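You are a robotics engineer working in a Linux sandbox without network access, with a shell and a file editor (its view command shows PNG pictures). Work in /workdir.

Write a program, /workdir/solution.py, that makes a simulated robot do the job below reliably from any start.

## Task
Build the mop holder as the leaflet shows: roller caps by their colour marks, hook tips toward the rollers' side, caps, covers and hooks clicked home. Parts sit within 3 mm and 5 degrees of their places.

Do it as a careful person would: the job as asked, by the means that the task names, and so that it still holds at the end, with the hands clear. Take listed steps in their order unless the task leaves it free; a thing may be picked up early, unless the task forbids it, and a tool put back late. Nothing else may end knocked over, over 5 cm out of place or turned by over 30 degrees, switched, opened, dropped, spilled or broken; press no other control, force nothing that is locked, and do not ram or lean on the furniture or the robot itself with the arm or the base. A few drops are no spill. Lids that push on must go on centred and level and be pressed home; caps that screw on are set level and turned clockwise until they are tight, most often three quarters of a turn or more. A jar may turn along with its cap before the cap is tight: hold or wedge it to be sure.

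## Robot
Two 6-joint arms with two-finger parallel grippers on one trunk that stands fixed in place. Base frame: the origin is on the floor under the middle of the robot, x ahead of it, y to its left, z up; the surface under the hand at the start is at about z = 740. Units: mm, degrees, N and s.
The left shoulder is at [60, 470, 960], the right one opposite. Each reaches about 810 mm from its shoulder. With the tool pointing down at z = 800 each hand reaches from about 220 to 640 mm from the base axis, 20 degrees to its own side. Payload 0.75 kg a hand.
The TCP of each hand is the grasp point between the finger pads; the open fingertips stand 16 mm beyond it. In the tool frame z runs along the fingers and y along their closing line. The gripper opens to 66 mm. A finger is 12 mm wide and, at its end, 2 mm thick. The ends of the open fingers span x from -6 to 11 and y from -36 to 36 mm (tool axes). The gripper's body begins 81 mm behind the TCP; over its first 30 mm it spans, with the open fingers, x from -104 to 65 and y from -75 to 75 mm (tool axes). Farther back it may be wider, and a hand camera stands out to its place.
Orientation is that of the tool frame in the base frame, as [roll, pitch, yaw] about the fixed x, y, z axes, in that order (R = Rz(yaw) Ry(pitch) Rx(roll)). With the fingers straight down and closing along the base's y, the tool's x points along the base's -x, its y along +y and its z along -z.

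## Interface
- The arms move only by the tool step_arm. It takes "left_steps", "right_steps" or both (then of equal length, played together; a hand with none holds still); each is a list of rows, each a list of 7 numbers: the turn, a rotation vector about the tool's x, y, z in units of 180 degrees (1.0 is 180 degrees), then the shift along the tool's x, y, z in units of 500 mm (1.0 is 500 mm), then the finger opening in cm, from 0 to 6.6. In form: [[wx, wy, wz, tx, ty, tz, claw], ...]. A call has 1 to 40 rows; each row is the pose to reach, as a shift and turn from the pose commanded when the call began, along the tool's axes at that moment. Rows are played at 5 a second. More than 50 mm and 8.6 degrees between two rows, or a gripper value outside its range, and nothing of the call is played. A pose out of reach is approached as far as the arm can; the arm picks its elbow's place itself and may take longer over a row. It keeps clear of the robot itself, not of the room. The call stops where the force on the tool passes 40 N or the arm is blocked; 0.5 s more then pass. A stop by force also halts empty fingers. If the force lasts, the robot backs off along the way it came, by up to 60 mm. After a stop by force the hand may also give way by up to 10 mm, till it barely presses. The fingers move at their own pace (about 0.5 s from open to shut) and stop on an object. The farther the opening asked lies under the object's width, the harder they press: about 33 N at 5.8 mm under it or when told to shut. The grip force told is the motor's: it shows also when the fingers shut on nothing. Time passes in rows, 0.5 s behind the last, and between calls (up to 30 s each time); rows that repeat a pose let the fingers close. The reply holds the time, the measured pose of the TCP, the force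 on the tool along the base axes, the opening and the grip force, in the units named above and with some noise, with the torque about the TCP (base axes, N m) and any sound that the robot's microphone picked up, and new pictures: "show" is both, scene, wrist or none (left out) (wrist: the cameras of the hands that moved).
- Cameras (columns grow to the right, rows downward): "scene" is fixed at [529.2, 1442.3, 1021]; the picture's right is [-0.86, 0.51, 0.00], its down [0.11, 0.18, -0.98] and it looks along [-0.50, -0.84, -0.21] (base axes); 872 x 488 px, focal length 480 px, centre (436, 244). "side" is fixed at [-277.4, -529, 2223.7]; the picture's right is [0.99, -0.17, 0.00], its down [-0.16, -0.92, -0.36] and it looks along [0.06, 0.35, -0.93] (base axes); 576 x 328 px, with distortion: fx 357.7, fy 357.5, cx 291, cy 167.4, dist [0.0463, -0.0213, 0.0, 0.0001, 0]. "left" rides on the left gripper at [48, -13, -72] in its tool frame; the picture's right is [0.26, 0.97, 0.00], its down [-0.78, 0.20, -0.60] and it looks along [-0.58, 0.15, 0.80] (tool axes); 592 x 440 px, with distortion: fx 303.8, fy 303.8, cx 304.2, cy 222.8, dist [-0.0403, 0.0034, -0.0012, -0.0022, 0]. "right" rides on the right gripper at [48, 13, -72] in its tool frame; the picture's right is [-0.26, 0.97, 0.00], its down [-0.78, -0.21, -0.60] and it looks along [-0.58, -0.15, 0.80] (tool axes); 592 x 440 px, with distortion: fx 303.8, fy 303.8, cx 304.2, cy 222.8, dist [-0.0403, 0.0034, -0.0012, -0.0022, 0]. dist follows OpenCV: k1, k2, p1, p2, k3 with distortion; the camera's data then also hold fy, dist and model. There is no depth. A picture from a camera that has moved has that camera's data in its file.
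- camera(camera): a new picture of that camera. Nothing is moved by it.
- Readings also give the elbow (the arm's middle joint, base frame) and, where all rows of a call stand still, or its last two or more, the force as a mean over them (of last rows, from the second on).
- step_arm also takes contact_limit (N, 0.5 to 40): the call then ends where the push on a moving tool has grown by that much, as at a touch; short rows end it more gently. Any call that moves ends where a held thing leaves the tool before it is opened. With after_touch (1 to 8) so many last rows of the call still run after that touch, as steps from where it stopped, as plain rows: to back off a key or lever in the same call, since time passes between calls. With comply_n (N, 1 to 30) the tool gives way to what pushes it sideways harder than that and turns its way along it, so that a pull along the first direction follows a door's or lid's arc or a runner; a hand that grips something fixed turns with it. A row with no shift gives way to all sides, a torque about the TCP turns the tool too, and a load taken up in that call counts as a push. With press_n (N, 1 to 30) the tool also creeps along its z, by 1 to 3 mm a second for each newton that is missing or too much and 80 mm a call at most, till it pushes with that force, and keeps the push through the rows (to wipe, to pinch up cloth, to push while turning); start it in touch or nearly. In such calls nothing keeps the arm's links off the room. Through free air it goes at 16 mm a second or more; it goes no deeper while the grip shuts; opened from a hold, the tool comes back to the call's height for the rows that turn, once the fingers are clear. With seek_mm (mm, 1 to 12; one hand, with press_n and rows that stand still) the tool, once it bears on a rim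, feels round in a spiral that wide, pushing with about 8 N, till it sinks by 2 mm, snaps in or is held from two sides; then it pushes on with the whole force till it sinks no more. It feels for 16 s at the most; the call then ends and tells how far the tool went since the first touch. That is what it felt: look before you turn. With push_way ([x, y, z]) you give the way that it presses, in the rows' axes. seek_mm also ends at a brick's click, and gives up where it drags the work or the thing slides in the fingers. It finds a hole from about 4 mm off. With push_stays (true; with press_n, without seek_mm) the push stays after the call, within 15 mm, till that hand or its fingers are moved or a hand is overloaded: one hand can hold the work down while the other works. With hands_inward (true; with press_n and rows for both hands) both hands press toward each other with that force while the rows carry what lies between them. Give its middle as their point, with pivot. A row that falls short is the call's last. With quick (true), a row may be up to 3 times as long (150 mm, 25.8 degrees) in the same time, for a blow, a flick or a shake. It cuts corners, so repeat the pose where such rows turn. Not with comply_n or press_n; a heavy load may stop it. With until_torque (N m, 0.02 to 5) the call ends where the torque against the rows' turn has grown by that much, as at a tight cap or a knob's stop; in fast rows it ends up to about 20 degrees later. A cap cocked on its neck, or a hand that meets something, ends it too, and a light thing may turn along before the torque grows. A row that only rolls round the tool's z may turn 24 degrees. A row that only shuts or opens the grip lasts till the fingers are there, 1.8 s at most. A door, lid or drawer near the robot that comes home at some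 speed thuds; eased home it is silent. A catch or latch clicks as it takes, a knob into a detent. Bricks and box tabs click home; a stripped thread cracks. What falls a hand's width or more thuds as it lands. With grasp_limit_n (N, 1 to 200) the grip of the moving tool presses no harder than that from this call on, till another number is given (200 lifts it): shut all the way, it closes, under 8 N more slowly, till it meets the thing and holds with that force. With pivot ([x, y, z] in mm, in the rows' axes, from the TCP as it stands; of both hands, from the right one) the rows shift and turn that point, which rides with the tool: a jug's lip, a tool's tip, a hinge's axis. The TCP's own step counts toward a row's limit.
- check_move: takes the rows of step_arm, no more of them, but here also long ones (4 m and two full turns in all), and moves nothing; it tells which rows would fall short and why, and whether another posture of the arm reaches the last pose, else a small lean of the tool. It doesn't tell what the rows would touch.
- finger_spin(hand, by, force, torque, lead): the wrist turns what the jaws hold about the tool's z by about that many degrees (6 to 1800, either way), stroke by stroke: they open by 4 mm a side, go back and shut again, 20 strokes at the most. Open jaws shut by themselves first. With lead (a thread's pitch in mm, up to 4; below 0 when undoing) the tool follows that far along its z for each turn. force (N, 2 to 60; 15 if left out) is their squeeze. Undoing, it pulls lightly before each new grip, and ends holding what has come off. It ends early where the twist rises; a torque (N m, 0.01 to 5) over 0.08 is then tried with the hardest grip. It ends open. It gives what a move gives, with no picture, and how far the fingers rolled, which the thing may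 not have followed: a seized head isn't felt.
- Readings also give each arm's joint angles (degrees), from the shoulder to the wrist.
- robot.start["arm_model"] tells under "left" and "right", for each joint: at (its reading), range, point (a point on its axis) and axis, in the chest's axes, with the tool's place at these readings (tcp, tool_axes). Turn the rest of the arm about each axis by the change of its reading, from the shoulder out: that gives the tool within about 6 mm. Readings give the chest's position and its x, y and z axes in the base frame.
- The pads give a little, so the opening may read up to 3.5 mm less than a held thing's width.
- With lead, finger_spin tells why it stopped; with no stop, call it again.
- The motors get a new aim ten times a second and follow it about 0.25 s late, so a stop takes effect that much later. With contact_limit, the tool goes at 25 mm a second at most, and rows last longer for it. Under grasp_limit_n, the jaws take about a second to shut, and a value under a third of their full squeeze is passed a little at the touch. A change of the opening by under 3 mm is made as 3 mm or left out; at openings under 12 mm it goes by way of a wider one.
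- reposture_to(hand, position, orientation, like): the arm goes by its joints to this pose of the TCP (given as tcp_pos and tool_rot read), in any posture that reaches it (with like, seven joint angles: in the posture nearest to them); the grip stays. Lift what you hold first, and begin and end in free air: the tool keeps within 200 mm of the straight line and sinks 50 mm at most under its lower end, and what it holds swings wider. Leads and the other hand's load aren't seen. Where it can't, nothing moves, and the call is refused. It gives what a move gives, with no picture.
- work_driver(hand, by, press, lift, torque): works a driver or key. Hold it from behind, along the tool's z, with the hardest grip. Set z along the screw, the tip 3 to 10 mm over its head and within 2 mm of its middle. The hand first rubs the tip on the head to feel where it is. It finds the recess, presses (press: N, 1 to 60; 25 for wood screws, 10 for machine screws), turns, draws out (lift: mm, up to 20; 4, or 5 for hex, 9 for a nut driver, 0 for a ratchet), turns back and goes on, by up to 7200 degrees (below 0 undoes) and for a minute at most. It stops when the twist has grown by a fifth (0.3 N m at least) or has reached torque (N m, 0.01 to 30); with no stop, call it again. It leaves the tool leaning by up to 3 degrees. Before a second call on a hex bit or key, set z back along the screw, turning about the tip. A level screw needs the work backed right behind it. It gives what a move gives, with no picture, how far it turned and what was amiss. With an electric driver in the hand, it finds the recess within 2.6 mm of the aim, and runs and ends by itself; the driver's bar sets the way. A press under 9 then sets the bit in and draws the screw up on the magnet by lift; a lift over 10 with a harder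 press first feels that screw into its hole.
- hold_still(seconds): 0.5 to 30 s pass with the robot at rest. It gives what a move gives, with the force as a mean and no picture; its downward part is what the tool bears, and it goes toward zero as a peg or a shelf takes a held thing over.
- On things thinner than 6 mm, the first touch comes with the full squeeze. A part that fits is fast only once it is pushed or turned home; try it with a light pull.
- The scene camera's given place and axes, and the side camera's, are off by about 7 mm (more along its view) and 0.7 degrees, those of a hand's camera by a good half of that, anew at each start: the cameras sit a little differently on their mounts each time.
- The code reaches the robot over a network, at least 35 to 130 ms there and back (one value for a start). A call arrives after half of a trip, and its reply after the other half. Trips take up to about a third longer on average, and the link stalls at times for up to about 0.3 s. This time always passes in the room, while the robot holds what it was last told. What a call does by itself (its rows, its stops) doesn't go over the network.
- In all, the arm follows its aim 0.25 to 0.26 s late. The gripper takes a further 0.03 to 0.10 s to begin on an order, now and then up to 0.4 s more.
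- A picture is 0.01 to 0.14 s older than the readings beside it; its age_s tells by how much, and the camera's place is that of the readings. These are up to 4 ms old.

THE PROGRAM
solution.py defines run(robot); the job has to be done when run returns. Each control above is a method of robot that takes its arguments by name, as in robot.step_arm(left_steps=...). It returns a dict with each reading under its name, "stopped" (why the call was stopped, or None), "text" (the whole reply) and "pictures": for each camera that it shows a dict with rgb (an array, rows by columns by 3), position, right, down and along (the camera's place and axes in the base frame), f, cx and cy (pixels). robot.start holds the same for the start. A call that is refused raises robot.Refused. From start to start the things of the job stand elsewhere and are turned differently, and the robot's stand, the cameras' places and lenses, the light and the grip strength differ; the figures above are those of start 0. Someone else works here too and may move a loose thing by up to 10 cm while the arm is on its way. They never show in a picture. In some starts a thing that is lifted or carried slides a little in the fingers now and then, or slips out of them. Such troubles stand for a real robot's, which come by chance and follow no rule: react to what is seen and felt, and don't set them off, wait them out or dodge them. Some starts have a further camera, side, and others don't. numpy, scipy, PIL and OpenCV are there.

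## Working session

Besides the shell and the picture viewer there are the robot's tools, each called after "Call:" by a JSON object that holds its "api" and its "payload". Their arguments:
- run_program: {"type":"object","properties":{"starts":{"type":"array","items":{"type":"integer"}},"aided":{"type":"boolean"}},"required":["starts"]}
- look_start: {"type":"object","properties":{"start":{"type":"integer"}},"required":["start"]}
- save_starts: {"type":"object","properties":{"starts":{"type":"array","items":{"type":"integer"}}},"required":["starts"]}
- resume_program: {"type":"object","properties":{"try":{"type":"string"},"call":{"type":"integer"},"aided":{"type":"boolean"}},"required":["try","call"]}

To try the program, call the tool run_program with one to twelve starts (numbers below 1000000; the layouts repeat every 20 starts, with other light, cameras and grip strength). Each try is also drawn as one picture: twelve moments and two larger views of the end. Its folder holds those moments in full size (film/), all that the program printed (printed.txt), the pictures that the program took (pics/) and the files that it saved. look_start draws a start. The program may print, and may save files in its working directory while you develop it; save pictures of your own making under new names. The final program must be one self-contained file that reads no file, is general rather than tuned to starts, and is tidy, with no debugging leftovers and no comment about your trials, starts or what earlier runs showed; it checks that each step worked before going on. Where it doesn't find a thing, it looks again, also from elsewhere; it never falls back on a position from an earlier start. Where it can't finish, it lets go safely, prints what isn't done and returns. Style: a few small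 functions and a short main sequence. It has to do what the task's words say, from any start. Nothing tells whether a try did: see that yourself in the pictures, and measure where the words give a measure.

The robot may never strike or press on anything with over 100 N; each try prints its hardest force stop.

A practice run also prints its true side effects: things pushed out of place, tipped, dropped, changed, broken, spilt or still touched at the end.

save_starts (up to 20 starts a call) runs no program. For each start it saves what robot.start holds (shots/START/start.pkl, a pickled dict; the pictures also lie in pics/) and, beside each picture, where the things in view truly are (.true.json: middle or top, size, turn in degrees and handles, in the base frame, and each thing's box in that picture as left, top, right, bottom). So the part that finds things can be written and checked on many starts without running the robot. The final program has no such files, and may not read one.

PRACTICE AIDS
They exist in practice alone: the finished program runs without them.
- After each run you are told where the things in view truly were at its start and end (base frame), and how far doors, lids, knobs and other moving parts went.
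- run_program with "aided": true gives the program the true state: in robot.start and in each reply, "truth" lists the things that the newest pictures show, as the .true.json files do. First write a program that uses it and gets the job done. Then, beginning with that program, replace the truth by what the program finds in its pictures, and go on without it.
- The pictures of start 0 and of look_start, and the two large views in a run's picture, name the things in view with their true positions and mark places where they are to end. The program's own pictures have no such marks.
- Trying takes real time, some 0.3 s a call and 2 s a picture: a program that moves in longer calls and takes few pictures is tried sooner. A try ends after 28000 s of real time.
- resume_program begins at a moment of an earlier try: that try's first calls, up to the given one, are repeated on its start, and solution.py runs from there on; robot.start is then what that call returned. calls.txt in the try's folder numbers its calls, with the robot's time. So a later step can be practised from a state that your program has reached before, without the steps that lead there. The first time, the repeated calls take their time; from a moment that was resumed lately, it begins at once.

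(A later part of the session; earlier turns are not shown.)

Call:
{"api": "run_program", "payload": {"starts": [3,1,2,11,0,7], "aided": true}}

```text
start 3: the program ran to its end; ended at 1465 s after 1036 calls; force stops 3, the hardest at 44 N; side effects: none; picture: runs/019_start3/film.png
truly, at the start (base frame, mm): mop holder plate middle [491.0, -85.0, 763.0], turned 65.0 degrees; rubber roller middle [333.0, 314.0, 756.0], turned 91.0 degrees; rubber roller middle [334.0, 264.0, 756.0], turned 91.0 degrees; rubber roller middle [312.0, 207.0, 756.0], turned 156.0 degrees; rubber roller middle [421.0, 320.0, 756.0], turned 64.0 degrees; rubber roller middle [394.0, 264.0, 756.0], turned 91.0 degrees; rubber roller middle [430.0, 213.0, 756.0], turned -13.0 degrees; spirit level middle [539.0, -507.0, 751.0], turned 179.0 degrees; red roller cap middle [575.0, 329.0, 752.0], turned 44.0 degrees; red roller cap middle [501.0, 327.0, 752.0], turned -108.0 degrees; blue roller cap middle [573.0, 217.0, 752.0], turned 85.0 degrees; blue roller cap middle [474.0, 215.0, 752.0], turned 91.0 degrees; green roller cap middle [562.0, 264.0, 752.0], turned -114.0 degrees; green roller cap middle [474.0, 265.0, 752.0], turned 91.0 degrees; cloth hook middle [372.0, -371.0, 755.0], turned 81.0 degrees; cloth hook middle [380.0, -472.0, 755.0], turned -18.0 degrees
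truly, at the end (base frame, mm): mop holder plate middle [378.0, -76.0, 763.0], turned 91.0 degrees; rubber roller middle [363.0, 63.0, 764.0], turned 77.0 degrees; rubber roller middle [366.0, -52.0, 764.0], turned -29.0 degrees; rubber roller middle [364.0, 13.0, 764.0], turned 82.0 degrees; rubber roller middle [366.0, -101.0, 764.0], turned -71.0 degrees; rubber roller middle [368.0, -216.0, 764.0], turned 32.0 degrees; rubber roller middle [368.0, -167.0, 764.0], turned -58.0 degrees; spirit level middle [353.0, -20.0, 759.0], turned -89.0 degrees; red roller cap middle [368.0, -167.0, 784.0], turned 30.0 degrees; red roller cap middle [369.0, -217.0, 784.0], turned -107.0 degrees; blue roller cap middle [367.0, -102.0, 784.0], turned -18.0 degrees; blue roller cap middle [366.0, -52.0, 784.0], turned 17.0 degrees; green roller cap middle [363.0, 63.0, 784.0], turned -143.0 degrees; green roller cap middle [364.0, 13.0, 784.0], turned 61.0 degrees; cloth hook middle [372.0, -372.0, 755.0], turned 83.0 degrees; cloth hook middle [408.0, -248.0, 774.0], turned 91.0 degrees
Not done: a hook did not click home
Not done: no hook could be mounted

start 1: the program ran to its end; ended at 1850 s after 1318 calls; force stops 3, the hardest at 43 N; side effects: none; picture: runs/019_start1/film.png
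truly, at the start (base frame, mm): mop holder plate middle [548.0, 14.0, 763.0], turned -100.0 degrees; rubber roller middle [319.0, 407.0, 756.0], turned 63.0 degrees; rubber roller middle [340.0, 350.0, 756.0], turned 97.0 degrees; rubber roller middle [346.0, 301.0, 756.0], turned 97.0 degrees; rubber roller middle [422.0, 408.0, 756.0], turned 103.0 degrees; rubber roller middle [400.0, 358.0, 756.0], turned 97.0 degrees; rubber roller middle [406.0, 308.0, 756.0], turned 97.0 degrees; spirit level middle [535.0, -268.0, 751.0], turned -19.0 degrees; red roller cap middle [533.0, 424.0, 752.0], turned 97.0 degrees; red roller cap middle [473.0, 417.0, 752.0], turned 97.0 degrees; blue roller cap middle [511.0, 330.0, 752.0], turned -149.0 degrees; blue roller cap middle [466.0, 306.0, 752.0], turned 162.0 degrees; green roller cap middle [566.0, 383.0, 752.0], turned -136.0 degrees; green roller cap middle [482.0, 381.0, 752.0], turned -160.0 degrees; cloth hook middle [330.0, -292.0, 766.0], turned -82.0 degrees; cloth hook middle [333.0, -372.0, 766.0], turned -98.0 degrees
truly, at the end (base frame, mm): mop holder plate middle [393.0, 27.0, 763.0], turned -88.0 degrees; rubber roller middle [410.0, -113.0, 764.0], turned 112.0 degrees; rubber roller middle [403.0, 117.0, 764.0], turned 72.0 degrees; rubber roller middle [408.0, -63.0, 764.0], turned -63.0 degrees; rubber roller middle [406.0, 2.0, 764.0], turned -14.0 degrees; rubber roller middle [401.0, 167.0, 764.0], turned 72.0 degrees; rubber roller middle [404.0, 52.0, 764.0], turned 70.0 degrees; spirit level middle [419.0, -30.0, 759.0], turned 92.0 degrees; red roller cap middle [401.0, 167.0, 784.0], turned 55.0 degrees; red roller cap middle [402.0, 117.0, 784.0], turned 55.0 degrees; blue roller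 cap middle [404.0, 52.0, 784.0], turned -160.0 degrees; blue roller cap middle [406.0, 2.0, 784.0], turned 150.0 degrees; green roller cap middle [408.0, -63.0, 784.0], turned 122.0 degrees; green roller cap middle [409.0, -113.0, 784.0], turned 144.0 degrees; cloth hook middle [364.0, 83.0, 774.0], turned -89.0 degrees; cloth hook middle [361.0, 198.0, 774.0], turned -88.0 degrees
Not done: a hook did not click home
Not done: a hook did not click home
Not done: no cover was found within reach

start 2: the program ran to its end; ended at 1677 s after 1233 calls; force stops 4, the hardest at 44 N; side effects: none; picture: runs/019_start2/film.png
truly, at the start (base frame, mm): mop holder plate middle [475.0, -92.0, 763.0], turned -78.0 degrees; rubber roller middle [316.0, 311.0, 756.0], turned -2.0 degrees; rubber roller middle [339.0, 267.0, 756.0], turned 96.0 degrees; rubber roller middle [323.0, 199.0, 756.0], turned 37.0 degrees; rubber roller middle [393.0, 323.0, 756.0], turned 96.0 degrees; rubber roller middle [398.0, 273.0, 756.0], turned 96.0 degrees; rubber roller middle [404.0, 224.0, 756.0], turned 96.0 degrees; spirit level middle [535.0, -502.0, 751.0], turned -94.0 degrees; red roller cap middle [550.0, 323.0, 752.0], turned -148.0 degrees; red roller cap middle [472.0, 332.0, 752.0], turned 96.0 degrees; blue roller cap middle [543.0, 239.0, 752.0], turned 96.0 degrees; blue roller cap middle [441.0, 243.0, 752.0], turned -2.0 degrees; green roller cap middle [580.0, 277.0, 752.0], turned 97.0 degrees; green roller cap middle [478.0, 282.0, 752.0], turned 96.0 degrees; cloth hook middle [340.0, -396.0, 755.0], turned 21.0 degrees; cloth hook middle [350.0, -453.0, 755.0], turned -149.0 degrees
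truly, at the end (base frame, mm): mop holder plate middle [377.0, -55.0, 763.0], turned -90.0 degrees; rubber roller middle [389.0, -145.0, 764.0], turned -77.0 degrees; rubber roller middle [389.0, -80.0, 764.0], turned -38.0 degrees; rubber roller middle [390.0, -195.0, 764.0], turned 23.0 degrees; rubber roller middle [389.0, -30.0, 764.0], turned -9.0 degrees; rubber roller middle [388.0, 85.0, 764.0], turned 92.0 degrees; rubber roller middle [388.0, 35.0, 764.0], turned 82.0 degrees; spirit level middle [402.0, -112.0, 759.0], turned -90.0 degrees; red roller cap middle [388.0, 35.0, 784.0], turned -179.0 degrees; red roller cap middle [388.0, 85.0, 784.0], turned 66.0 degrees; blue roller cap middle [389.0, -30.0, 784.0], turned 51.0 degrees; blue roller cap middle [389.0, -80.0, 784.0], turned -76.0 degrees; green roller cap middle [390.0, -195.0, 784.0], turned 36.0 degrees; green roller cap middle [389.0, -145.0, 784.0], turned 37.0 degrees; cloth hook middle [349.0, 117.0, 774.0], turned -90.0 degrees; cloth hook middle [352.0, -269.0, 763.0], turned 176.0 degrees
Not done: a hook did not click home
Not done: a hook did not click home

start 11: the program ran to its end; ended at 1415 s after 974 calls; force stops 0; side effects: none; picture: runs/019_start11/film.png
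truly, at the start (base frame, mm): mop holder plate middle [435.0, -35.0, 763.0], turned -84.0 degrees; rubber roller middle [301.0, 397.0, 756.0], turned -26.0 degrees; rubber roller middle [313.0, 335.0, 756.0], turned 92.0 degrees; rubber roller middle [344.0, 273.0, 756.0], turned 117.0 degrees; rubber roller middle [404.0, 388.0, 756.0], turned -24.0 degrees; rubber roller middle [373.0, 337.0, 756.0], turned 92.0 degrees; rubber roller middle [405.0, 284.0, 756.0], turned -175.0 degrees; spirit level middle [384.0, -309.0, 751.0], turned -20.0 degrees; red roller cap middle [512.0, 391.0, 752.0], turned 92.0 degrees; red roller cap middle [452.0, 389.0, 752.0], turned 92.0 degrees; blue roller cap middle [497.0, 243.0, 748.0], turned -38.0 degrees; blue roller cap middle [455.0, 290.0, 752.0], turned 92.0 degrees; green roller cap middle [513.0, 341.0, 752.0], turned 92.0 degrees; green roller cap middle [453.0, 339.0, 752.0], turned 92.0 degrees; cloth hook middle [296.0, -335.0, 766.0], turned -84.0 degrees; cloth hook middle [296.0, -415.0, 766.0], turned -100.0 degrees
truly, at the end (base frame, mm): mop holder plate middle [345.0, -13.0, 763.0], turned -92.0 degrees; rubber roller middle [352.0, -154.0, 764.0], turned -87.0 degrees; rubber roller middle [353.0, -104.0, 764.0], turned 165.0 degrees; rubber roller middle [356.0, -39.0, 764.0], turned 161.0 degrees; rubber roller middle [357.0, 12.0, 764.0], turned -71.0 degrees; rubber roller middle [362.0, 127.0, 764.0], turned 59.0 degrees; rubber roller middle [360.0, 76.0, 764.0], turned 154.0 degrees; spirit level middle [367.0, -72.0, 759.0], turned 88.0 degrees; red roller cap middle [362.0, 126.0, 784.0], turned 61.0 degrees; red roller cap middle [360.0, 76.0, 784.0], turned 46.0 degrees; blue roller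 cap middle [356.0, -39.0, 784.0], turned 170.0 degrees; blue roller cap middle [358.0, 11.0, 784.0], turned 61.0 degrees; green roller cap middle [354.0, -104.0, 784.0], turned 93.0 degrees; green roller cap middle [352.0, -154.0, 784.0], turned 33.0 degrees; cloth hook middle [316.0, -70.0, 774.0], turned -91.0 degrees; cloth hook middle [324.0, 160.0, 774.0], turned -92.0 degrees
Not done: no hook could be mounted

start 0: the program ran to its end; ended at 400 s after 233 calls; force stops 0; side effects: none; picture: runs/019_start0/film.png
truly, at the start (base frame, mm): mop holder plate middle [427.0, -80.0, 763.0], turned -94.0 degrees; rubber roller middle [290.0, 325.0, 756.0], turned 90.0 degrees; rubber roller middle [290.0, 275.0, 756.0], turned 90.0 degrees; rubber roller middle [290.0, 225.0, 756.0], turned 90.0 degrees; rubber roller middle [365.0, 342.0, 756.0], turned 143.0 degrees; rubber roller middle [335.0, 276.0, 756.0], turned 8.0 degrees; rubber roller middle [350.0, 225.0, 756.0], turned 90.0 degrees; spirit level middle [444.0, -530.0, 747.0], turned 176.0 degrees; red roller cap middle [490.0, 325.0, 752.0], turned 90.0 degrees; red roller cap middle [430.0, 325.0, 752.0], turned 90.0 degrees; blue roller cap middle [495.0, 176.0, 748.0], turned 105.0 degrees; blue roller cap middle [400.0, 213.0, 752.0], turned -95.0 degrees; green roller cap middle [524.0, 270.0, 752.0], turned -152.0 degrees; green roller cap middle [430.0, 275.0, 752.0], turned 90.0 degrees; cloth hook middle [310.0, -377.0, 755.0], turned -173.0 degrees; cloth hook middle [297.0, -437.0, 755.0], turned -122.0 degrees
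truly, at the end (base frame, mm): mop holder plate middle [335.0, -76.0, 763.0], turned -90.0 degrees; rubber roller middle [290.0, 325.0, 756.0], turned 90.0 degrees; rubber roller middle [290.0, 275.0, 756.0], turned 90.0 degrees; rubber roller middle [290.0, 225.0, 756.0], turned 90.0 degrees; rubber roller middle [365.0, 342.0, 756.0], turned 143.0 degrees; rubber roller middle [335.0, 276.0, 756.0], turned 8.0 degrees; rubber roller middle [350.0, 225.0, 756.0], turned 90.0 degrees; spirit level middle [448.0, -628.0, 747.0], turned 171.0 degrees; red roller cap middle [490.0, 325.0, 752.0], turned 90.0 degrees; red roller cap middle [430.0, 325.0, 752.0], turned 90.0 degrees; blue roller cap middle [495.0, 176.0, 748.0], turned 105.0 degrees; blue roller cap middle [400.0, 213.0, 752.0], turned -95.0 degrees; green roller cap middle [524.0, 270.0, 752.0], turned -152.0 degrees; green roller cap middle [430.0, 275.0, 752.0], turned 90.0 degrees; cloth hook middle [310.0, -377.0, 755.0], turned -173.0 degrees; cloth hook middle [297.0, -437.0, 755.0], turned -122.0 degrees
Not done: no level could be mounted

start 7: the program ran to its end; ended at 1323 s after 948 calls; force stops 0; side effects: none; picture: runs/019_start7/film.png
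truly, at the start (base frame, mm): mop holder plate middle [573.0, 14.0, 763.0], turned -105.0 degrees; rubber roller middle [375.0, 429.0, 756.0], turned 90.0 degrees; rubber roller middle [375.0, 379.0, 756.0], turned 90.0 degrees; rubber roller middle [366.0, 276.0, 752.0], turned 57.0 degrees; rubber roller middle [435.0, 429.0, 756.0], turned 90.0 degrees; rubber roller middle [435.0, 379.0, 756.0], turned 90.0 degrees; rubber roller middle [441.0, 337.0, 756.0], turned 176.0 degrees; spirit level middle [600.0, -275.0, 751.0], turned 15.0 degrees; red roller cap middle [568.0, 450.0, 752.0], turned 179.0 degrees; red roller cap middle [515.0, 429.0, 752.0], turned 90.0 degrees; blue roller cap middle [610.0, 329.0, 752.0], turned 118.0 degrees; blue roller cap middle [499.0, 339.0, 752.0], turned -100.0 degrees; green roller cap middle [617.0, 385.0, 752.0], turned 97.0 degrees; green roller cap middle [515.0, 379.0, 752.0], turned 90.0 degrees; cloth hook middle [415.0, -321.0, 755.0], turned 141.0 degrees; cloth hook middle [378.0, -392.0, 755.0], turned -174.0 degrees
truly, at the end (base frame, mm): mop holder plate middle [419.0, 40.0, 763.0], turned -89.0 degrees; rubber roller middle [434.0, -100.0, 764.0], turned 31.0 degrees; rubber roller middle [427.0, 180.0, 764.0], turned 61.0 degrees; rubber roller middle [433.0, -50.0, 764.0], turned -91.0 degrees; rubber roller middle [431.0, 16.0, 764.0], turned 105.0 degrees; rubber roller middle [429.0, 130.0, 764.0], turned 61.0 degrees; rubber roller middle [430.0, 65.0, 764.0], turned 147.0 degrees; spirit level middle [444.0, -17.0, 759.0], turned 92.0 degrees; red roller cap middle [428.0, 130.0, 784.0], turned 135.0 degrees; red roller cap middle [427.0, 180.0, 784.0], turned 46.0 degrees; blue roller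 cap middle [430.0, 65.0, 784.0], turned 88.0 degrees; blue roller cap middle [431.0, 15.0, 784.0], turned -175.0 degrees; green roller cap middle [434.0, -100.0, 784.0], turned 22.0 degrees; green roller cap middle [433.0, -50.0, 784.0], turned 3.0 degrees; cloth hook middle [385.0, 257.0, 759.0], turned 91.0 degrees; cloth hook middle [459.0, -341.0, 755.0], turned -4.0 degrees
Not done: a hook did not click home
Not done: no hook could be mounted
```

```bash
cd /workdir && ls && wc -l core.py find.py job.py && cat job.py
```

```text
__pycache__
ba0.py
ba1.pkl
ba1.py
build.py
core.py
dbg.py
dev.py
edge.py
find.py
fing.py
jl.py
job.py
k0.py
kin1.py
lg.sh
mont.py
off.py
pics
redo.py
runs
shapefit.py
shots
solution.py
start0
t1.py
t2.out
t2.py
t3.py
t4.py
tab.py
v
vis.py
  628 core.py
  122 find.py
  542 job.py
 1292 total
from find import *  #X

# ---------------------------------------------------------------- the bench

LEVELS = np.array([741, 745, 749, 753, 757, 762, 769, 777, 786, 793, 800])
SLAB = block(0, 0, (450, 90, 0))


@lru_cache
def hand_points(opening):
    """Points on the underside of the fingers and of the gripper's body, in the tool's frame."""
    t = np.array([0, .1, .2, .35, .5, .7, 1])[:, None, None]
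    finger = (FINGER[:4] * (1 - t) + FINGER[4:] * t).reshape(-1, 3)
    finger = np.vstack([finger, (finger[::2] + finger[1::2]) / 2]) + [0, opening / 2, 0]
    body = [(x, y, -77) for x in np.linspace(-104, 65, 12) for y in np.linspace(-75, 75, 11)]
    return np.vstack([finger, finger * [1, -1, 1], body])


class Terrain:
    """For several heights, how far each cell of the table is from anything that reaches higher."""

    def __init__(self, heights):
        self.gaps = np.array([cv2.distanceTransform(np.uint8(heights < z), cv2.DIST_L2, 3) for z in LEVELS])

    def crowding(self, points, margin=4):
        """By how much, in all, points come nearer than margin to things."""
        i, j = np.clip(np.round(points[:, :2] - CORNER).astype(int), 0, np.array(CELLS) - 1).T
        level = np.searchsorted(LEVELS, points[:, 2]) - 1
        return np.maximum(margin - self.gaps[level, i, j] * (level >= 0), 0).sum()


class Bench(Tracker):
    """The trays, the loose parts and the parts already mounted."""

    def __init__(self, robot):
        super().__init__(robot)
        self.trays, self.loose = {}, []

    def floor(self, near=35, far=110):
        """A map of the height at which parts rest, and zero away from the trays and the table between them."""
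        heights = np.zeros(CELLS, np.float32)
        outline = block((far - near) / 2, 0, (300 + near + far, 168 + 2 * far, 0))
        paint(heights, np.vstack([apply(tray, outline) for tray in self.trays.values()]), TABLE)
        for tray in self.trays.values():
            paint(heights, apply(tray, block(0, 0, (298, 166, 0))), TRAY_FLOOR)
        return paint(heights, apply(self.plate(), SLAB), PLATE_TOP)

    def terrain(self, without=None):
        heights = np.full(CELLS, TABLE, np.float32)
        for tray in self.trays.values():
            paint(heights, apply(tray, block(0, 0, (300, 168, 0))), PLATE_TOP)
            paint(heights, apply(tray, block(0, 0, (290, 158, 0))), TRAY_FLOOR)
        solids = moved(self.plate(), [(None, SLAB)] + PLATE + self.placed)
        solids += [solid for part in self.loose if part is not without for solid in moved(part.pose, HULLS[part.kind])]
        for _, points in sorted(solids, key=lambda solid: solid[1][:, 2].max()):
            paint(heights, points, points[:, 2].max())
        return Terrain(heights)

    def travel(self, arm, goal, claw=None):
        """Gets the other hand out of the way, then leads this one to a pose."""
        for other in self.arms:
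            if other is not arm and tip(other.pose())[1] * other.sign < 300:
                self.park(other)
        self.lead(arm, goal, claw)

    def lead(self, arm, goal, claw=None):
        """Takes the hand and its load over all that is in the way to a pose."""
        terrain, start = self.terrain(), arm.pose()
        if norm(untwist(inv(start) @ goal)) < 25:
            return arm.glide(goal, 6, claw)
        points = np.vstack([hand_points(arm.claw if claw is None else claw), *([arm.load.points()] if arm.load else [])])
        for top in max(tip(start)[2], tip(goal)[2]) + np.arange(0, 120, 6):
            way = arm.arc(above(start, top - tip(start)[2]), above(goal, top - tip(goal)[2]))
            if not any(terrain.crowding(apply(above(pose, -8), points), 12) for pose in way):
                break
        if top > tip(start)[2] + 3 and tip(start)[2] < 830:
            arm.glide(way[0], 14)
        arm.go(way[1:] + way[-1:] + between(way[-1], goal, 10), claw)

    def park(self, arm):
        self.lead(arm, hand_at((330, 400 * arm.sign, 900), 0))

    def look_at(self, arm, point, distance, yaw, lean):
        goal = arm.sight(point, distance, yaw, lean)
        if goal is not None:
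            self.travel(arm, goal, None if arm.load else 66)
        return arm.look()

    def find_plate(self, arm):
        """Looks for the plate from above, first where it was."""
        self.doubt_plate(5)
        for (x, y), distance in zip(((0, 40), (0, 0), (80, 60), (-60, 60), (40, -90)), (270, 350, 350, 350, 380)):
            point = self.plate()[:3, 3] + (x, y * arm.sign, 0)
            if self.see_plate(self.look_at(arm, point, distance, arm.heading(point) / 2, -10)) is not None:
                return
        raise Stuck('the plate was not found')

    def free_floor(self, plan):
        taken = plan.draw(np.zeros(CELLS, np.uint8), self.plate(), PLATE + self.placed, 1)
        return self.floor() * (cv2.dilate(taken, disc(7)) == 0)

    def notice(self, view):
        """Replaces what was known of the loose parts within a view by what it shows."""
        plan = Plan(view)
        found = plan.parts(self.free_floor(plan))
        note(view, *[part.fit for part in found], floor=(dict(self.trays), self.plate(), list(self.placed)))  #D
        self.loose = [part for part in self.loose if not plan.shows(part)]
        for new in found:
            new.sure = new.kind != 'stray' and plan.shows(new)
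            same = [part for part in self.loose if norm(new.middle() - part.middle()) < 15 and part not in found]
            if new.sure or not any(part.sure for part in same):
                self.loose = [part for part in self.loose if part not in same] + [new]
        say('   sees', ' '.join('%s%s(%d,%d)%d/%d%s' % (p.kind[:2], '' if upright(p.pose) else '_', *p.middle()[:2], 99 * p.fit.share, 99 * p.fill, '' if p.sure else '?') for p in found))  #D


# ---------------------------------------------------------------- planning

SPARE = 8


def twins(kind, pose):
    """The poses that a part's symmetry makes equal to this one."""
    return [pose @ turn(2, angle) for angle in range(0, 360, dict(hook=360, level=180).get(kind, 15))]


def grips(kind, leans):
    """Poses of the hand on a part, in the part's frame."""
    return [hand_at((0, 0, MIDDLES[kind]), yaw, lean) @ shift(0, 0, 3.5)
            for yaw in range(0, 360, 90 if kind == 'hook' else 360) for lean in leans]


def effort(arm, terrain, hand, opening):
    """How awkward a pose of the opened hand is; infinite where it is out of reach."""
    if abs(hand[2, 1]) > .2 or not -.7 < hand[2, 0] < .52 or hand[2, 2] > 0:
        return np.inf
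    q = arm.joints(hand)
    room = min((q - LOWEST).min(), (HIGHEST - q).min())
    if room < 3 or apply(hand, (0, 0, -200))[0] < 215:
        return np.inf
    return (terrain.crowding(apply(hand, hand_points(opening))) + max(75 - q[2], 0) ** 2 / 40
            + abs(q[5] - q[3]) / 30 + 6 * hand[2, 0] ** 2 + max(15 - room, 0) / 2)


class Move:
    """One carry: its effort, the arm, the part, the grip on it, and the part's pose before and after."""

    def __init__(self, cost=np.inf, arm=None, part=None, grip=None, start=None, end=None):
        self.cost, self.arm, self.part, self.grip, self.start, self.end = cost, arm, part, grip, start, end
        self.final = False


def cheapest(moves):
    return min([Move(), *moves], key=lambda move: move.cost)


def carries(bench, terrain, part, ends, leans=range(-10, 35, 5)):
    """The ways to carry a part to one of the given poses; ends maps a grip to poses and their further effort."""
    opening = WIDTHS[part.kind] + SPARE
    for arm, grip in product(bench.arms, grips(part.kind, leans)):
        cost, start = min(((effort(arm, terrain, pose @ grip, opening), pose) for pose in twins(part.kind, part.pose)),
                          key=lambda pair: pair[0])
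        cost += 15 * abs(grip[0, 1])  # a hook's stem shows best when it points along the closing line
        if cost < np.inf:
            for end, further in ends(grip):
                yield Move(cost + further + effort(arm, terrain, end @ grip, opening), arm, part, grip, start, end)


def direct(bench, terrain, part, seat):
    ends = [(pose, 0) for pose in twins(part.kind, bench.plate() @ seat.pose)]
    move = cheapest(carries(bench, terrain, part, lambda grip: ends))
    move.final = True
    return move


def free_spot(bench, terrain, distance, radius):
    """The best place on the table or in a tray with nothing within radius; distance rates the cells."""
    floor = bench.floor(-4, -4)
    gap = np.where(floor == TABLE, terrain.gaps[0], terrain.gaps[1] * (floor == TRAY_FLOOR))
    cell = np.unravel_index(np.argmin(distance + 30 * np.maximum(radius - gap, 0) + 1e4 * (gap == 0)), CELLS)
    return *GRID[cell], floor[cell]


def home_spot(bench, terrain, sign):
    """A roomy place within easy reach of the arm on one side."""
    return free_spot(bench, terrain, norm(GRID - (430, 330 * sign), axis=2), 45)


def grounded(kind, pose):
    """A pose raised or lowered till the part just touches the level of its origin."""
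    return above(pose, pose[2, 3] - Part(kind, pose).points()[:, 2].min())


def tilted(kind, pose, grip, angle):
    """A resting pose tipped about the closing line of a grip, on its lowest edge."""
    axis = (pose @ grip)[:3, 1]
    return grounded(kind, frame(twist(np.r_[0, 0, 0, axis * angle])[:3, :3] @ pose[:3, :3], pose[:3, 3]))


def plan_move(bench, part, seat):
    """The next carry that brings a part nearer to its seat: there, to the other hand, or onto its foot."""
    terrain, kind = bench.terrain(part), part.kind
    move = direct(bench, terrain, part, seat) if upright(part.pose) else Move()
    if move.cost < 22:
        return move
    reach = [norm(GRID - shoulder[:2], axis=2) for shoulder in SHOULDERS.values()]
    spots = [free_spot(bench, terrain, np.maximum(*reach), 28)]
    if not upright(part.pose):
        spots.append(home_spot(bench, terrain, np.sign(part.pose[1, 3])))
    stops = [flat(*spot, yaw) for spot in spots for yaw in YAWS.get(kind, [0])[::2]]
    stops = [(stop, 20 + min(direct(bench, terrain, Part(kind, stop), seat).cost, 60)) for stop in stops]
    stops = [(twin, further) for stop, further in stops for twin in twins(kind, stop)]
    if upright(part.pose):
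        stops = [(stop, further) for stop, further in stops if further < 80]
        return cheapest([move, *carries(bench, terrain, part, lambda grip: stops)])

    def tipped(grip):
        return [(tilted(kind, stop, grip, -angle * np.sign(grip[2, 0])), further + abs(angle) / 3)
                for stop, further in stops for angle in (18, 26)]
    lying = grounded(kind, frame(part.pose[:3, :3]))
    turned = [(flat(*spots[1], yaw) @ lying, 150 + abs(wrap(yaw + np.degrees(np.arctan2(*lying[1::-1, 2])))) / 10)
              for yaw in range(0, 360, 30)]
    return cheapest([*carries(bench, terrain, part, tipped, (-56, -48, 60, 68)),
                     *carries(bench, terrain, part, lambda grip: turned, (-100, -90, -80, 80, 90, 100))])


# ---------------------------------------------------------------- handling

def pick(bench, move):
    """Grips the part where a last look shows it; tells whether the hand now holds it."""
    arm, kind = move.arm, move.part.kind
    bench.travel(arm, above(move.start @ move.grip @ shift(0, 0, -40), 14), 66)
    bench.notice(arm.look())
    near = [(norm(untwist(inv(pose) @ move.start)[3:]), pose, part) for part in bench.loose
            if part.kind == kind and part.sure and part is not move.part and norm(part.middle() - move.part.middle()) < 8
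            for pose in twins(kind, part.pose)]
    angle, pose, part = min(near, key=lambda entry: entry[0], default=(180, None, None))
    if angle > 12:
        say('   not there')  #D
        bench.loose = [part for part in bench.loose if part is not move.part]
        return False
    goal = pose @ move.grip
    ready = above(goal @ shift(0, 0, -22), 8)
    arm.glide(ready, claw=WIDTHS[kind] + SPARE)
    arm.settle(ready, 1.2, 6, 2, tries=3)
    arm.glide(above(goal, 1), 6)
    arm.settle(goal, 1, 1.2, 2, tries=3)
    miss = tip(arm.pose()) - tip(goal)
    width = arm.grip(0) if norm(miss[:2]) < 4 and miss[2] < 4.6 else 0
    say('   pick', miss, 'width', float(width), 'moved', part.middle() - move.part.middle())  #D
    if abs(width + 1 - WIDTHS[kind]) > 2.5:
        let_go(arm, WIDTHS[kind] + SPARE)
        bench.notice(arm.look())
        return False
    bench.loose.remove(part)
    arm.load = Part(kind, twist(untwist(inv(arm.pose()) @ goal) * [1, 0, 1, 0, 1, 0]) @ inv(move.grip))
    return True


def let_go(arm, opening):
    """Opens the fingers a little, draws the hand back and opens it wide."""
    arm.load = None
    arm.grip(opening)
    arm.glide(above(arm.pose() @ shift(0, 0, -24), 26), 8)
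    arm.grip(66)


def lower(arm, point, aim, depth=0):
    """Lowers a point of the hand toward the aim till it bears on something; returns the height that is left.

    Just over a rim that stands depth above the aim, it waits till the point is well centred.
    """
    lead = waits = 0
    miss = apply(arm.pose(), point) - aim
    while lead < (3.5 if miss[2] < depth + 3 else 12) and miss[2] > -6:
        gap = miss[2] - depth
        wait = depth and .2 < gap < 2.5 and norm(miss[:2]) > .4 and waits < 6
        drop = 0 if wait else np.clip(min(abs(gap) - 1.5, miss[2]), 1.3, 5)
        arm.inch(point, np.r_[np.clip(-miss[:2], -2.5, 2.5), -drop])
        before, miss = miss[2], apply(arm.pose(), point) - aim
        sunk, waits = before - miss[2], waits + wait
        lead = np.clip(lead + drop - sunk, 0, 1 if 0 < drop < 2 * sunk else 99)
        say('      lower', miss, lead, arm.reply[arm.side + '_force'])  #D
    return miss[2]


def press(arm, forces):
    """Pushes down harder and harder where the hand is, till something clicks or gives way."""
    clicks, start = arm.clicks, arm.pose()
    for force in forces:
        sunk = tip(start)[2] - tip(arm.pose())[2]
        if arm.clicks > clicks or sunk > 2.5 or not arm.push(above(start, -sunk), force):
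            break
        say('      push', force, tip(arm.pose()) - tip(start), arm.reply[arm.side + '_force'])  #D
    arm.push(arm.pose(), 0)


def set_down(bench, arm, end):
    """Stands the held part at a free place."""
    part = Part(arm.load.kind, end)
    for attempt in range(2):
        bench.travel(arm, above(end @ inv(arm.load.pose), 14))
        if not attempt:
            arm.look()
    foot = arm.load.pose[:3, 3]
    height = lower(arm, foot, end[:3, 3])
    say('   down', height)  #D
    let_go(arm, WIDTHS[part.kind] + SPARE)
    if upright(end):
        part.pose = flat(*end[:2, 3], part.points()[:, 2].min(), yaw_of(end))
    bench.loose.append(part)
    bench.notice(arm.look())


def put_away(bench, arm):
    """Stands the held part at a free place on the arm's own side."""
    terrain, load = bench.terrain(), arm.load
    spot = home_spot(bench, terrain, arm.sign)
    set_down(bench, arm, min((flat(*spot, yaw) for yaw in range(0, 360, 15)),
                             key=lambda end: effort(arm, terrain, end @ inv(load.pose), WIDTHS[load.kind] + SPARE)))


def hover(bench, arm, local, height, claw=None):
    """Brings the hand or its load over a pose given on the plate; returns that pose as it is seen from there."""
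    for attempt in range(4):
        goal = bench.plate() @ local
        bench.travel(arm, above(goal @ inv(arm.load.pose) if arm.load else goal, height), claw)
        plate = bench.see_plate(arm.look())
        seen = frame((bench.plate() @ local)[:3, :3], apply(bench.plate() if plate is None else plate, local[:3, 3]))
        if plate is None and not attempt:
            bench.find_plate(arm)
        elif norm((seen - goal)[:2, 3]) < 6:
            break
    return seen


def thread(arm, goal, depth):
    """Slides the held part onto its peg, feeling round if it meets the rim; tells whether it went on."""
    foot, hand = arm.load.pose[:3, 3], goal @ inv(arm.load.pose)
    arm.glide(above(hand, depth + 7), 3)
    arm.settle(above(hand, depth + 6), 1.5, 3, 1, foot, 3)
    height = lower(arm, foot, goal[:3, 3], depth)
    for degrees in (.5, .75, 1, 1.2):
        if height < .4 * depth:
            break
        arm.wiggle(degrees)
        at = apply(arm.pose(), foot)
        say('      wiggle', degrees, at - goal[:3, 3])  #D
        if at[2] - goal[2, 3] < height - 1:
            height = lower(arm, foot, np.r_[at[:2], goal[2, 3]])
    return height < .4 * depth


def insert(bench, arm, end, seat):
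    """Puts the held part on its seat; tells whether it went on."""
    local = inv(bench.plate()) @ end
    for _ in range(3):
        if thread(arm, hover(bench, arm, local, seat.depth + 12), seat.depth):
            if seat.clicks and arm.clicks == seat.clicks_before:
                press(arm, (6, 11, 16, 20))
            arm.push(arm.pose(), 0)
            let_go(arm, WIDTHS[seat.kind] + SPARE)
            return True
        say('   BLOCKED')  #D
        arm.glide(above(arm.pose(), 12), 4)
        bench.doubt_plate(2)
    return False


def press_home(bench, seat):
    """Presses a part on its seat with the fingertips; on a hook they straddle the stem."""
    terrain, opening = bench.terrain(), 13 * (seat.kind == 'hook')
    top = seat.pose @ shift(0, 0, 15.5)
    hands = [hand_at(top[:3, 3], yaw, lean) @ shift(5 * np.sign(lean), 0, 0) for lean in range(0, 35, 5)
             for yaw in ((90, 270) if opening else range(0, 360, 15))]
    arm, local = min(product(bench.arms, hands),
                     key=lambda pair: effort(pair[0], terrain, above(bench.plate() @ pair[1], 20), opening))
    goal = hover(bench, arm, local, 45, 66)
    arm.grip(opening)
    arm.glide(above(goal, 9), 6)
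    height = lower(arm, TIP, tip(goal), 3)
    say('   PRESS HOME', arm.side, height)  #D
    press(arm, (10, 16, 21, 25, 28, 31, 34))
    let_go(arm, opening)
    return arm


# ---------------------------------------------------------------- the job

class Seat:
    """A part's place on the plate, how far it slides on, and whether it clicks home."""

    def __init__(self, kind, at, z, depth, clicks):
        self.kind, self.pose, self.depth, self.clicks = kind, shift(*at, z), depth, clicks


SEATS = ([Seat('level', CRADLE, 0, 5, False)] + [Seat('roller', at, 0, 33, False) for at in AXLES]
         + [Seat(min(MARKS, key=lambda colour: abs(MARKS[colour][0] - at[0])), at, 24.2, 9, True) for at in AXLES]
         + [Seat('hook', at, 0, 10, True) for at in STUDS] + [Seat('cover', at, 0, 8, True) for at in BOSSES])


def calibrate(bench, arm):
    """Finds the plate, and learns the arm's errors from sights of it."""
    bench.find_plate(arm)
    for offset, distance, turned, lean in ((60, 230, 35, 0), (130, 170, -30, -10), (130, 150, 20, 10)):
        point = apply(bench.plate(), (offset * arm.sign * np.sign(bench.plate()[1, 0]), 0, 0))
        bench.see_plate(bench.look_at(arm, point, distance, arm.heading(point) + turned * arm.sign, lean))


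def find_tray_of(bench, arm):
    for x, y in product((450, 380, 520), (350, 280, 420)):
        point = np.array([x, bench.plate()[1, 3] + y * arm.sign, TABLE])
        tray = find_tray(Plan(bench.look_at(arm, point, 400, -15 * arm.sign, -25)))
        if tray is not None and tray[1, 3] * arm.sign > 0:
            bench.trays[arm.side] = tray
            say(arm.side, 'tray', tray[:2, 3], yaw_of(tray))  #D
            return
    raise Stuck('a tray was not found')


def survey(bench, arm, points, kind=None):
    """Looks at points given in the frame of the arm's tray, till a part of the wanted kind is seen."""
    tray = bench.trays[arm.side]
    for x, y in points:
        bench.notice(bench.look_at(arm, apply(tray, (x, y * arm.sign, 0)), 260, yaw_of(tray) - 15 * arm.sign, -20))
        if any(part.kind == kind for part in bench.loose):
            return True


IN_TRAY = (-70, -60), (70, -60), (70, 60), (-70, 60)
ROUND_TRAY = (-100, -190), (-100, -330), (40, -330), (40, -190), (190, -120), (190, 60), (40, 160), (-90, 160)


def haul(bench):
    """Draws the plate, by its outer axles, to where the hands reach all of it."""
    trays = list(bench.trays.values())
    middle = np.mean([apply(tray, (-62, 0, 0)) for tray in trays], 0)
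    holds = []
    for arm in bench.arms:
        for _ in range(3):
            before = bench.plate()
            axle = apply(before, (140 * arm.sign * np.sign(before[1, 0]), 12, 9))
            hands = [hand_at(axle, arm.heading(axle), lean) for lean in range(10, 45, 4)]
            hold = inv(before) @ next((hand for hand in hands if arm.room(hand) > 8), hands[-1])
            bench.lead(arm, above(before @ hold, 55), 40)
            bench.see_plate(arm.look())
            if norm((bench.plate() - before)[:2, 3]) < 6:
                break
        arm.glide(bench.plate() @ hold, 8)
        arm.settle(bench.plate() @ hold, 1, 2, 2, tries=3)
        say(arm.side, 'holds', float(arm.grip(0)))  #D
        arm.grip(0)
        holds.append((arm, inv(bench.plate()) @ arm.pose()))
    start = bench.state[-3:].copy()
    yaw = np.degrees(np.arctan2(*(trays[0] - trays[1])[1::-1, 3]))
    way = np.r_[middle[:2] - start[:2], (yaw - start[2] + 90) % 180 - 90]
    steps = int(norm(way * [1, 1, 3]) / 22) + 1
    for k, (arm, hold) in product(range(1, steps + 1), holds):
        x, y, yaw = start + way * k / steps
        arm.glide(flat(x, y, PLATE_TOP, yaw) @ hold)
    for arm, _ in holds:
        arm.grip(30)
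    bench.state[-3:] = start + way
    bench.doubt_plate(8)
    for arm, _ in holds:
        let_go(arm, 30)
        bench.see_plate(arm.look())


def choose(bench, seat):
    """The best next carry for a seat; it looks round if no fitting part is known."""
    for points, arm in [(None, None), *product((IN_TRAY, ROUND_TRAY), bench.arms)]:
        if arm:
            survey(bench, arm, points, seat.kind)
        move = cheapest(plan_move(bench, part, seat) for part in bench.loose if part.kind == seat.kind)
        if move.arm:
            return move
        say('no move for', seat.kind)  #D
    raise Stuck('no %s was found within reach' % seat.kind)


def clicks(bench):
    return sum(arm.clicks for arm in bench.arms)


def mount(bench, seat):
    """Brings a part to its seat, by as many carries as it takes, and sees it home."""
    for attempt in range(12):
        move = choose(bench, seat)
        arm = move.arm
        say(seat.kind, seat.pose[:2, 3], move.arm.side, 'cost', move.cost, 'from', move.start[:3, 3], 'to', move.end[:3, 3], 'FINAL' if move.final else '', 'lean', *[np.degrees(np.arcsin(-(p @ move.grip)[2, 0])) for p in (move.start, move.end)], 'yaw', *[wrap(yaw_of(p @ move.grip) + 180) for p in (move.start, move.end)])  #D
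        before, seat.clicks_before = clicks(bench), arm.clicks
        try:
            if not pick(bench, move):
                continue
            if not move.final:
                set_down(bench, arm, move.end)
            elif insert(bench, arm, move.end, seat):
                break
            else:
                put_away(bench, arm)
        except Dropped:
            say('DROPPED', tip(arm.pose()))  #D
            point = np.r_[tip(arm.pose())[:2], TABLE]
            bench.notice(bench.look_at(arm, point, 220, arm.heading(point), -15))
    else:
        raise Stuck('no %s could be mounted' % seat.kind)
    bench.placed += moved(seat.pose, SHAPES[seat.kind])
    for attempt in range(4):
        bench.doubt_plate(2)
        if bench.see_plate(arm.look()) is None:
            bench.find_plate(arm)
        if not seat.clicks or clicks(bench) > before:
            say('   RESULT', seat.kind, 'ok')  #D
            return
        if attempt < 3:
            arm = press_home(bench, seat)
    print('Not done: a %s did not click home' % seat.kind)


def run(robot):
    robot = Rec(robot)  #D
    bench = Bench(robot)
    bench.state[-3:] = 480, 0, -90
    try:
        for arm in bench.arms:
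            arm.find_mount(arm.view(robot.start['pictures'][arm.side]))
            arm.resync()
        for arm in bench.arms[::-1]:
            calibrate(bench, arm)
        for arm in bench.arms:
            find_tray_of(bench, arm)
        haul(bench)
        for arm in bench.arms:
            survey(bench, arm, IN_TRAY)
        for seat in SEATS:
            mount(bench, seat)
    except Stuck as reason:
        print('Not done:', reason)
    finally:  #D
        dump()  #D
    for arm in bench.arms:
        bench.park(arm)
```

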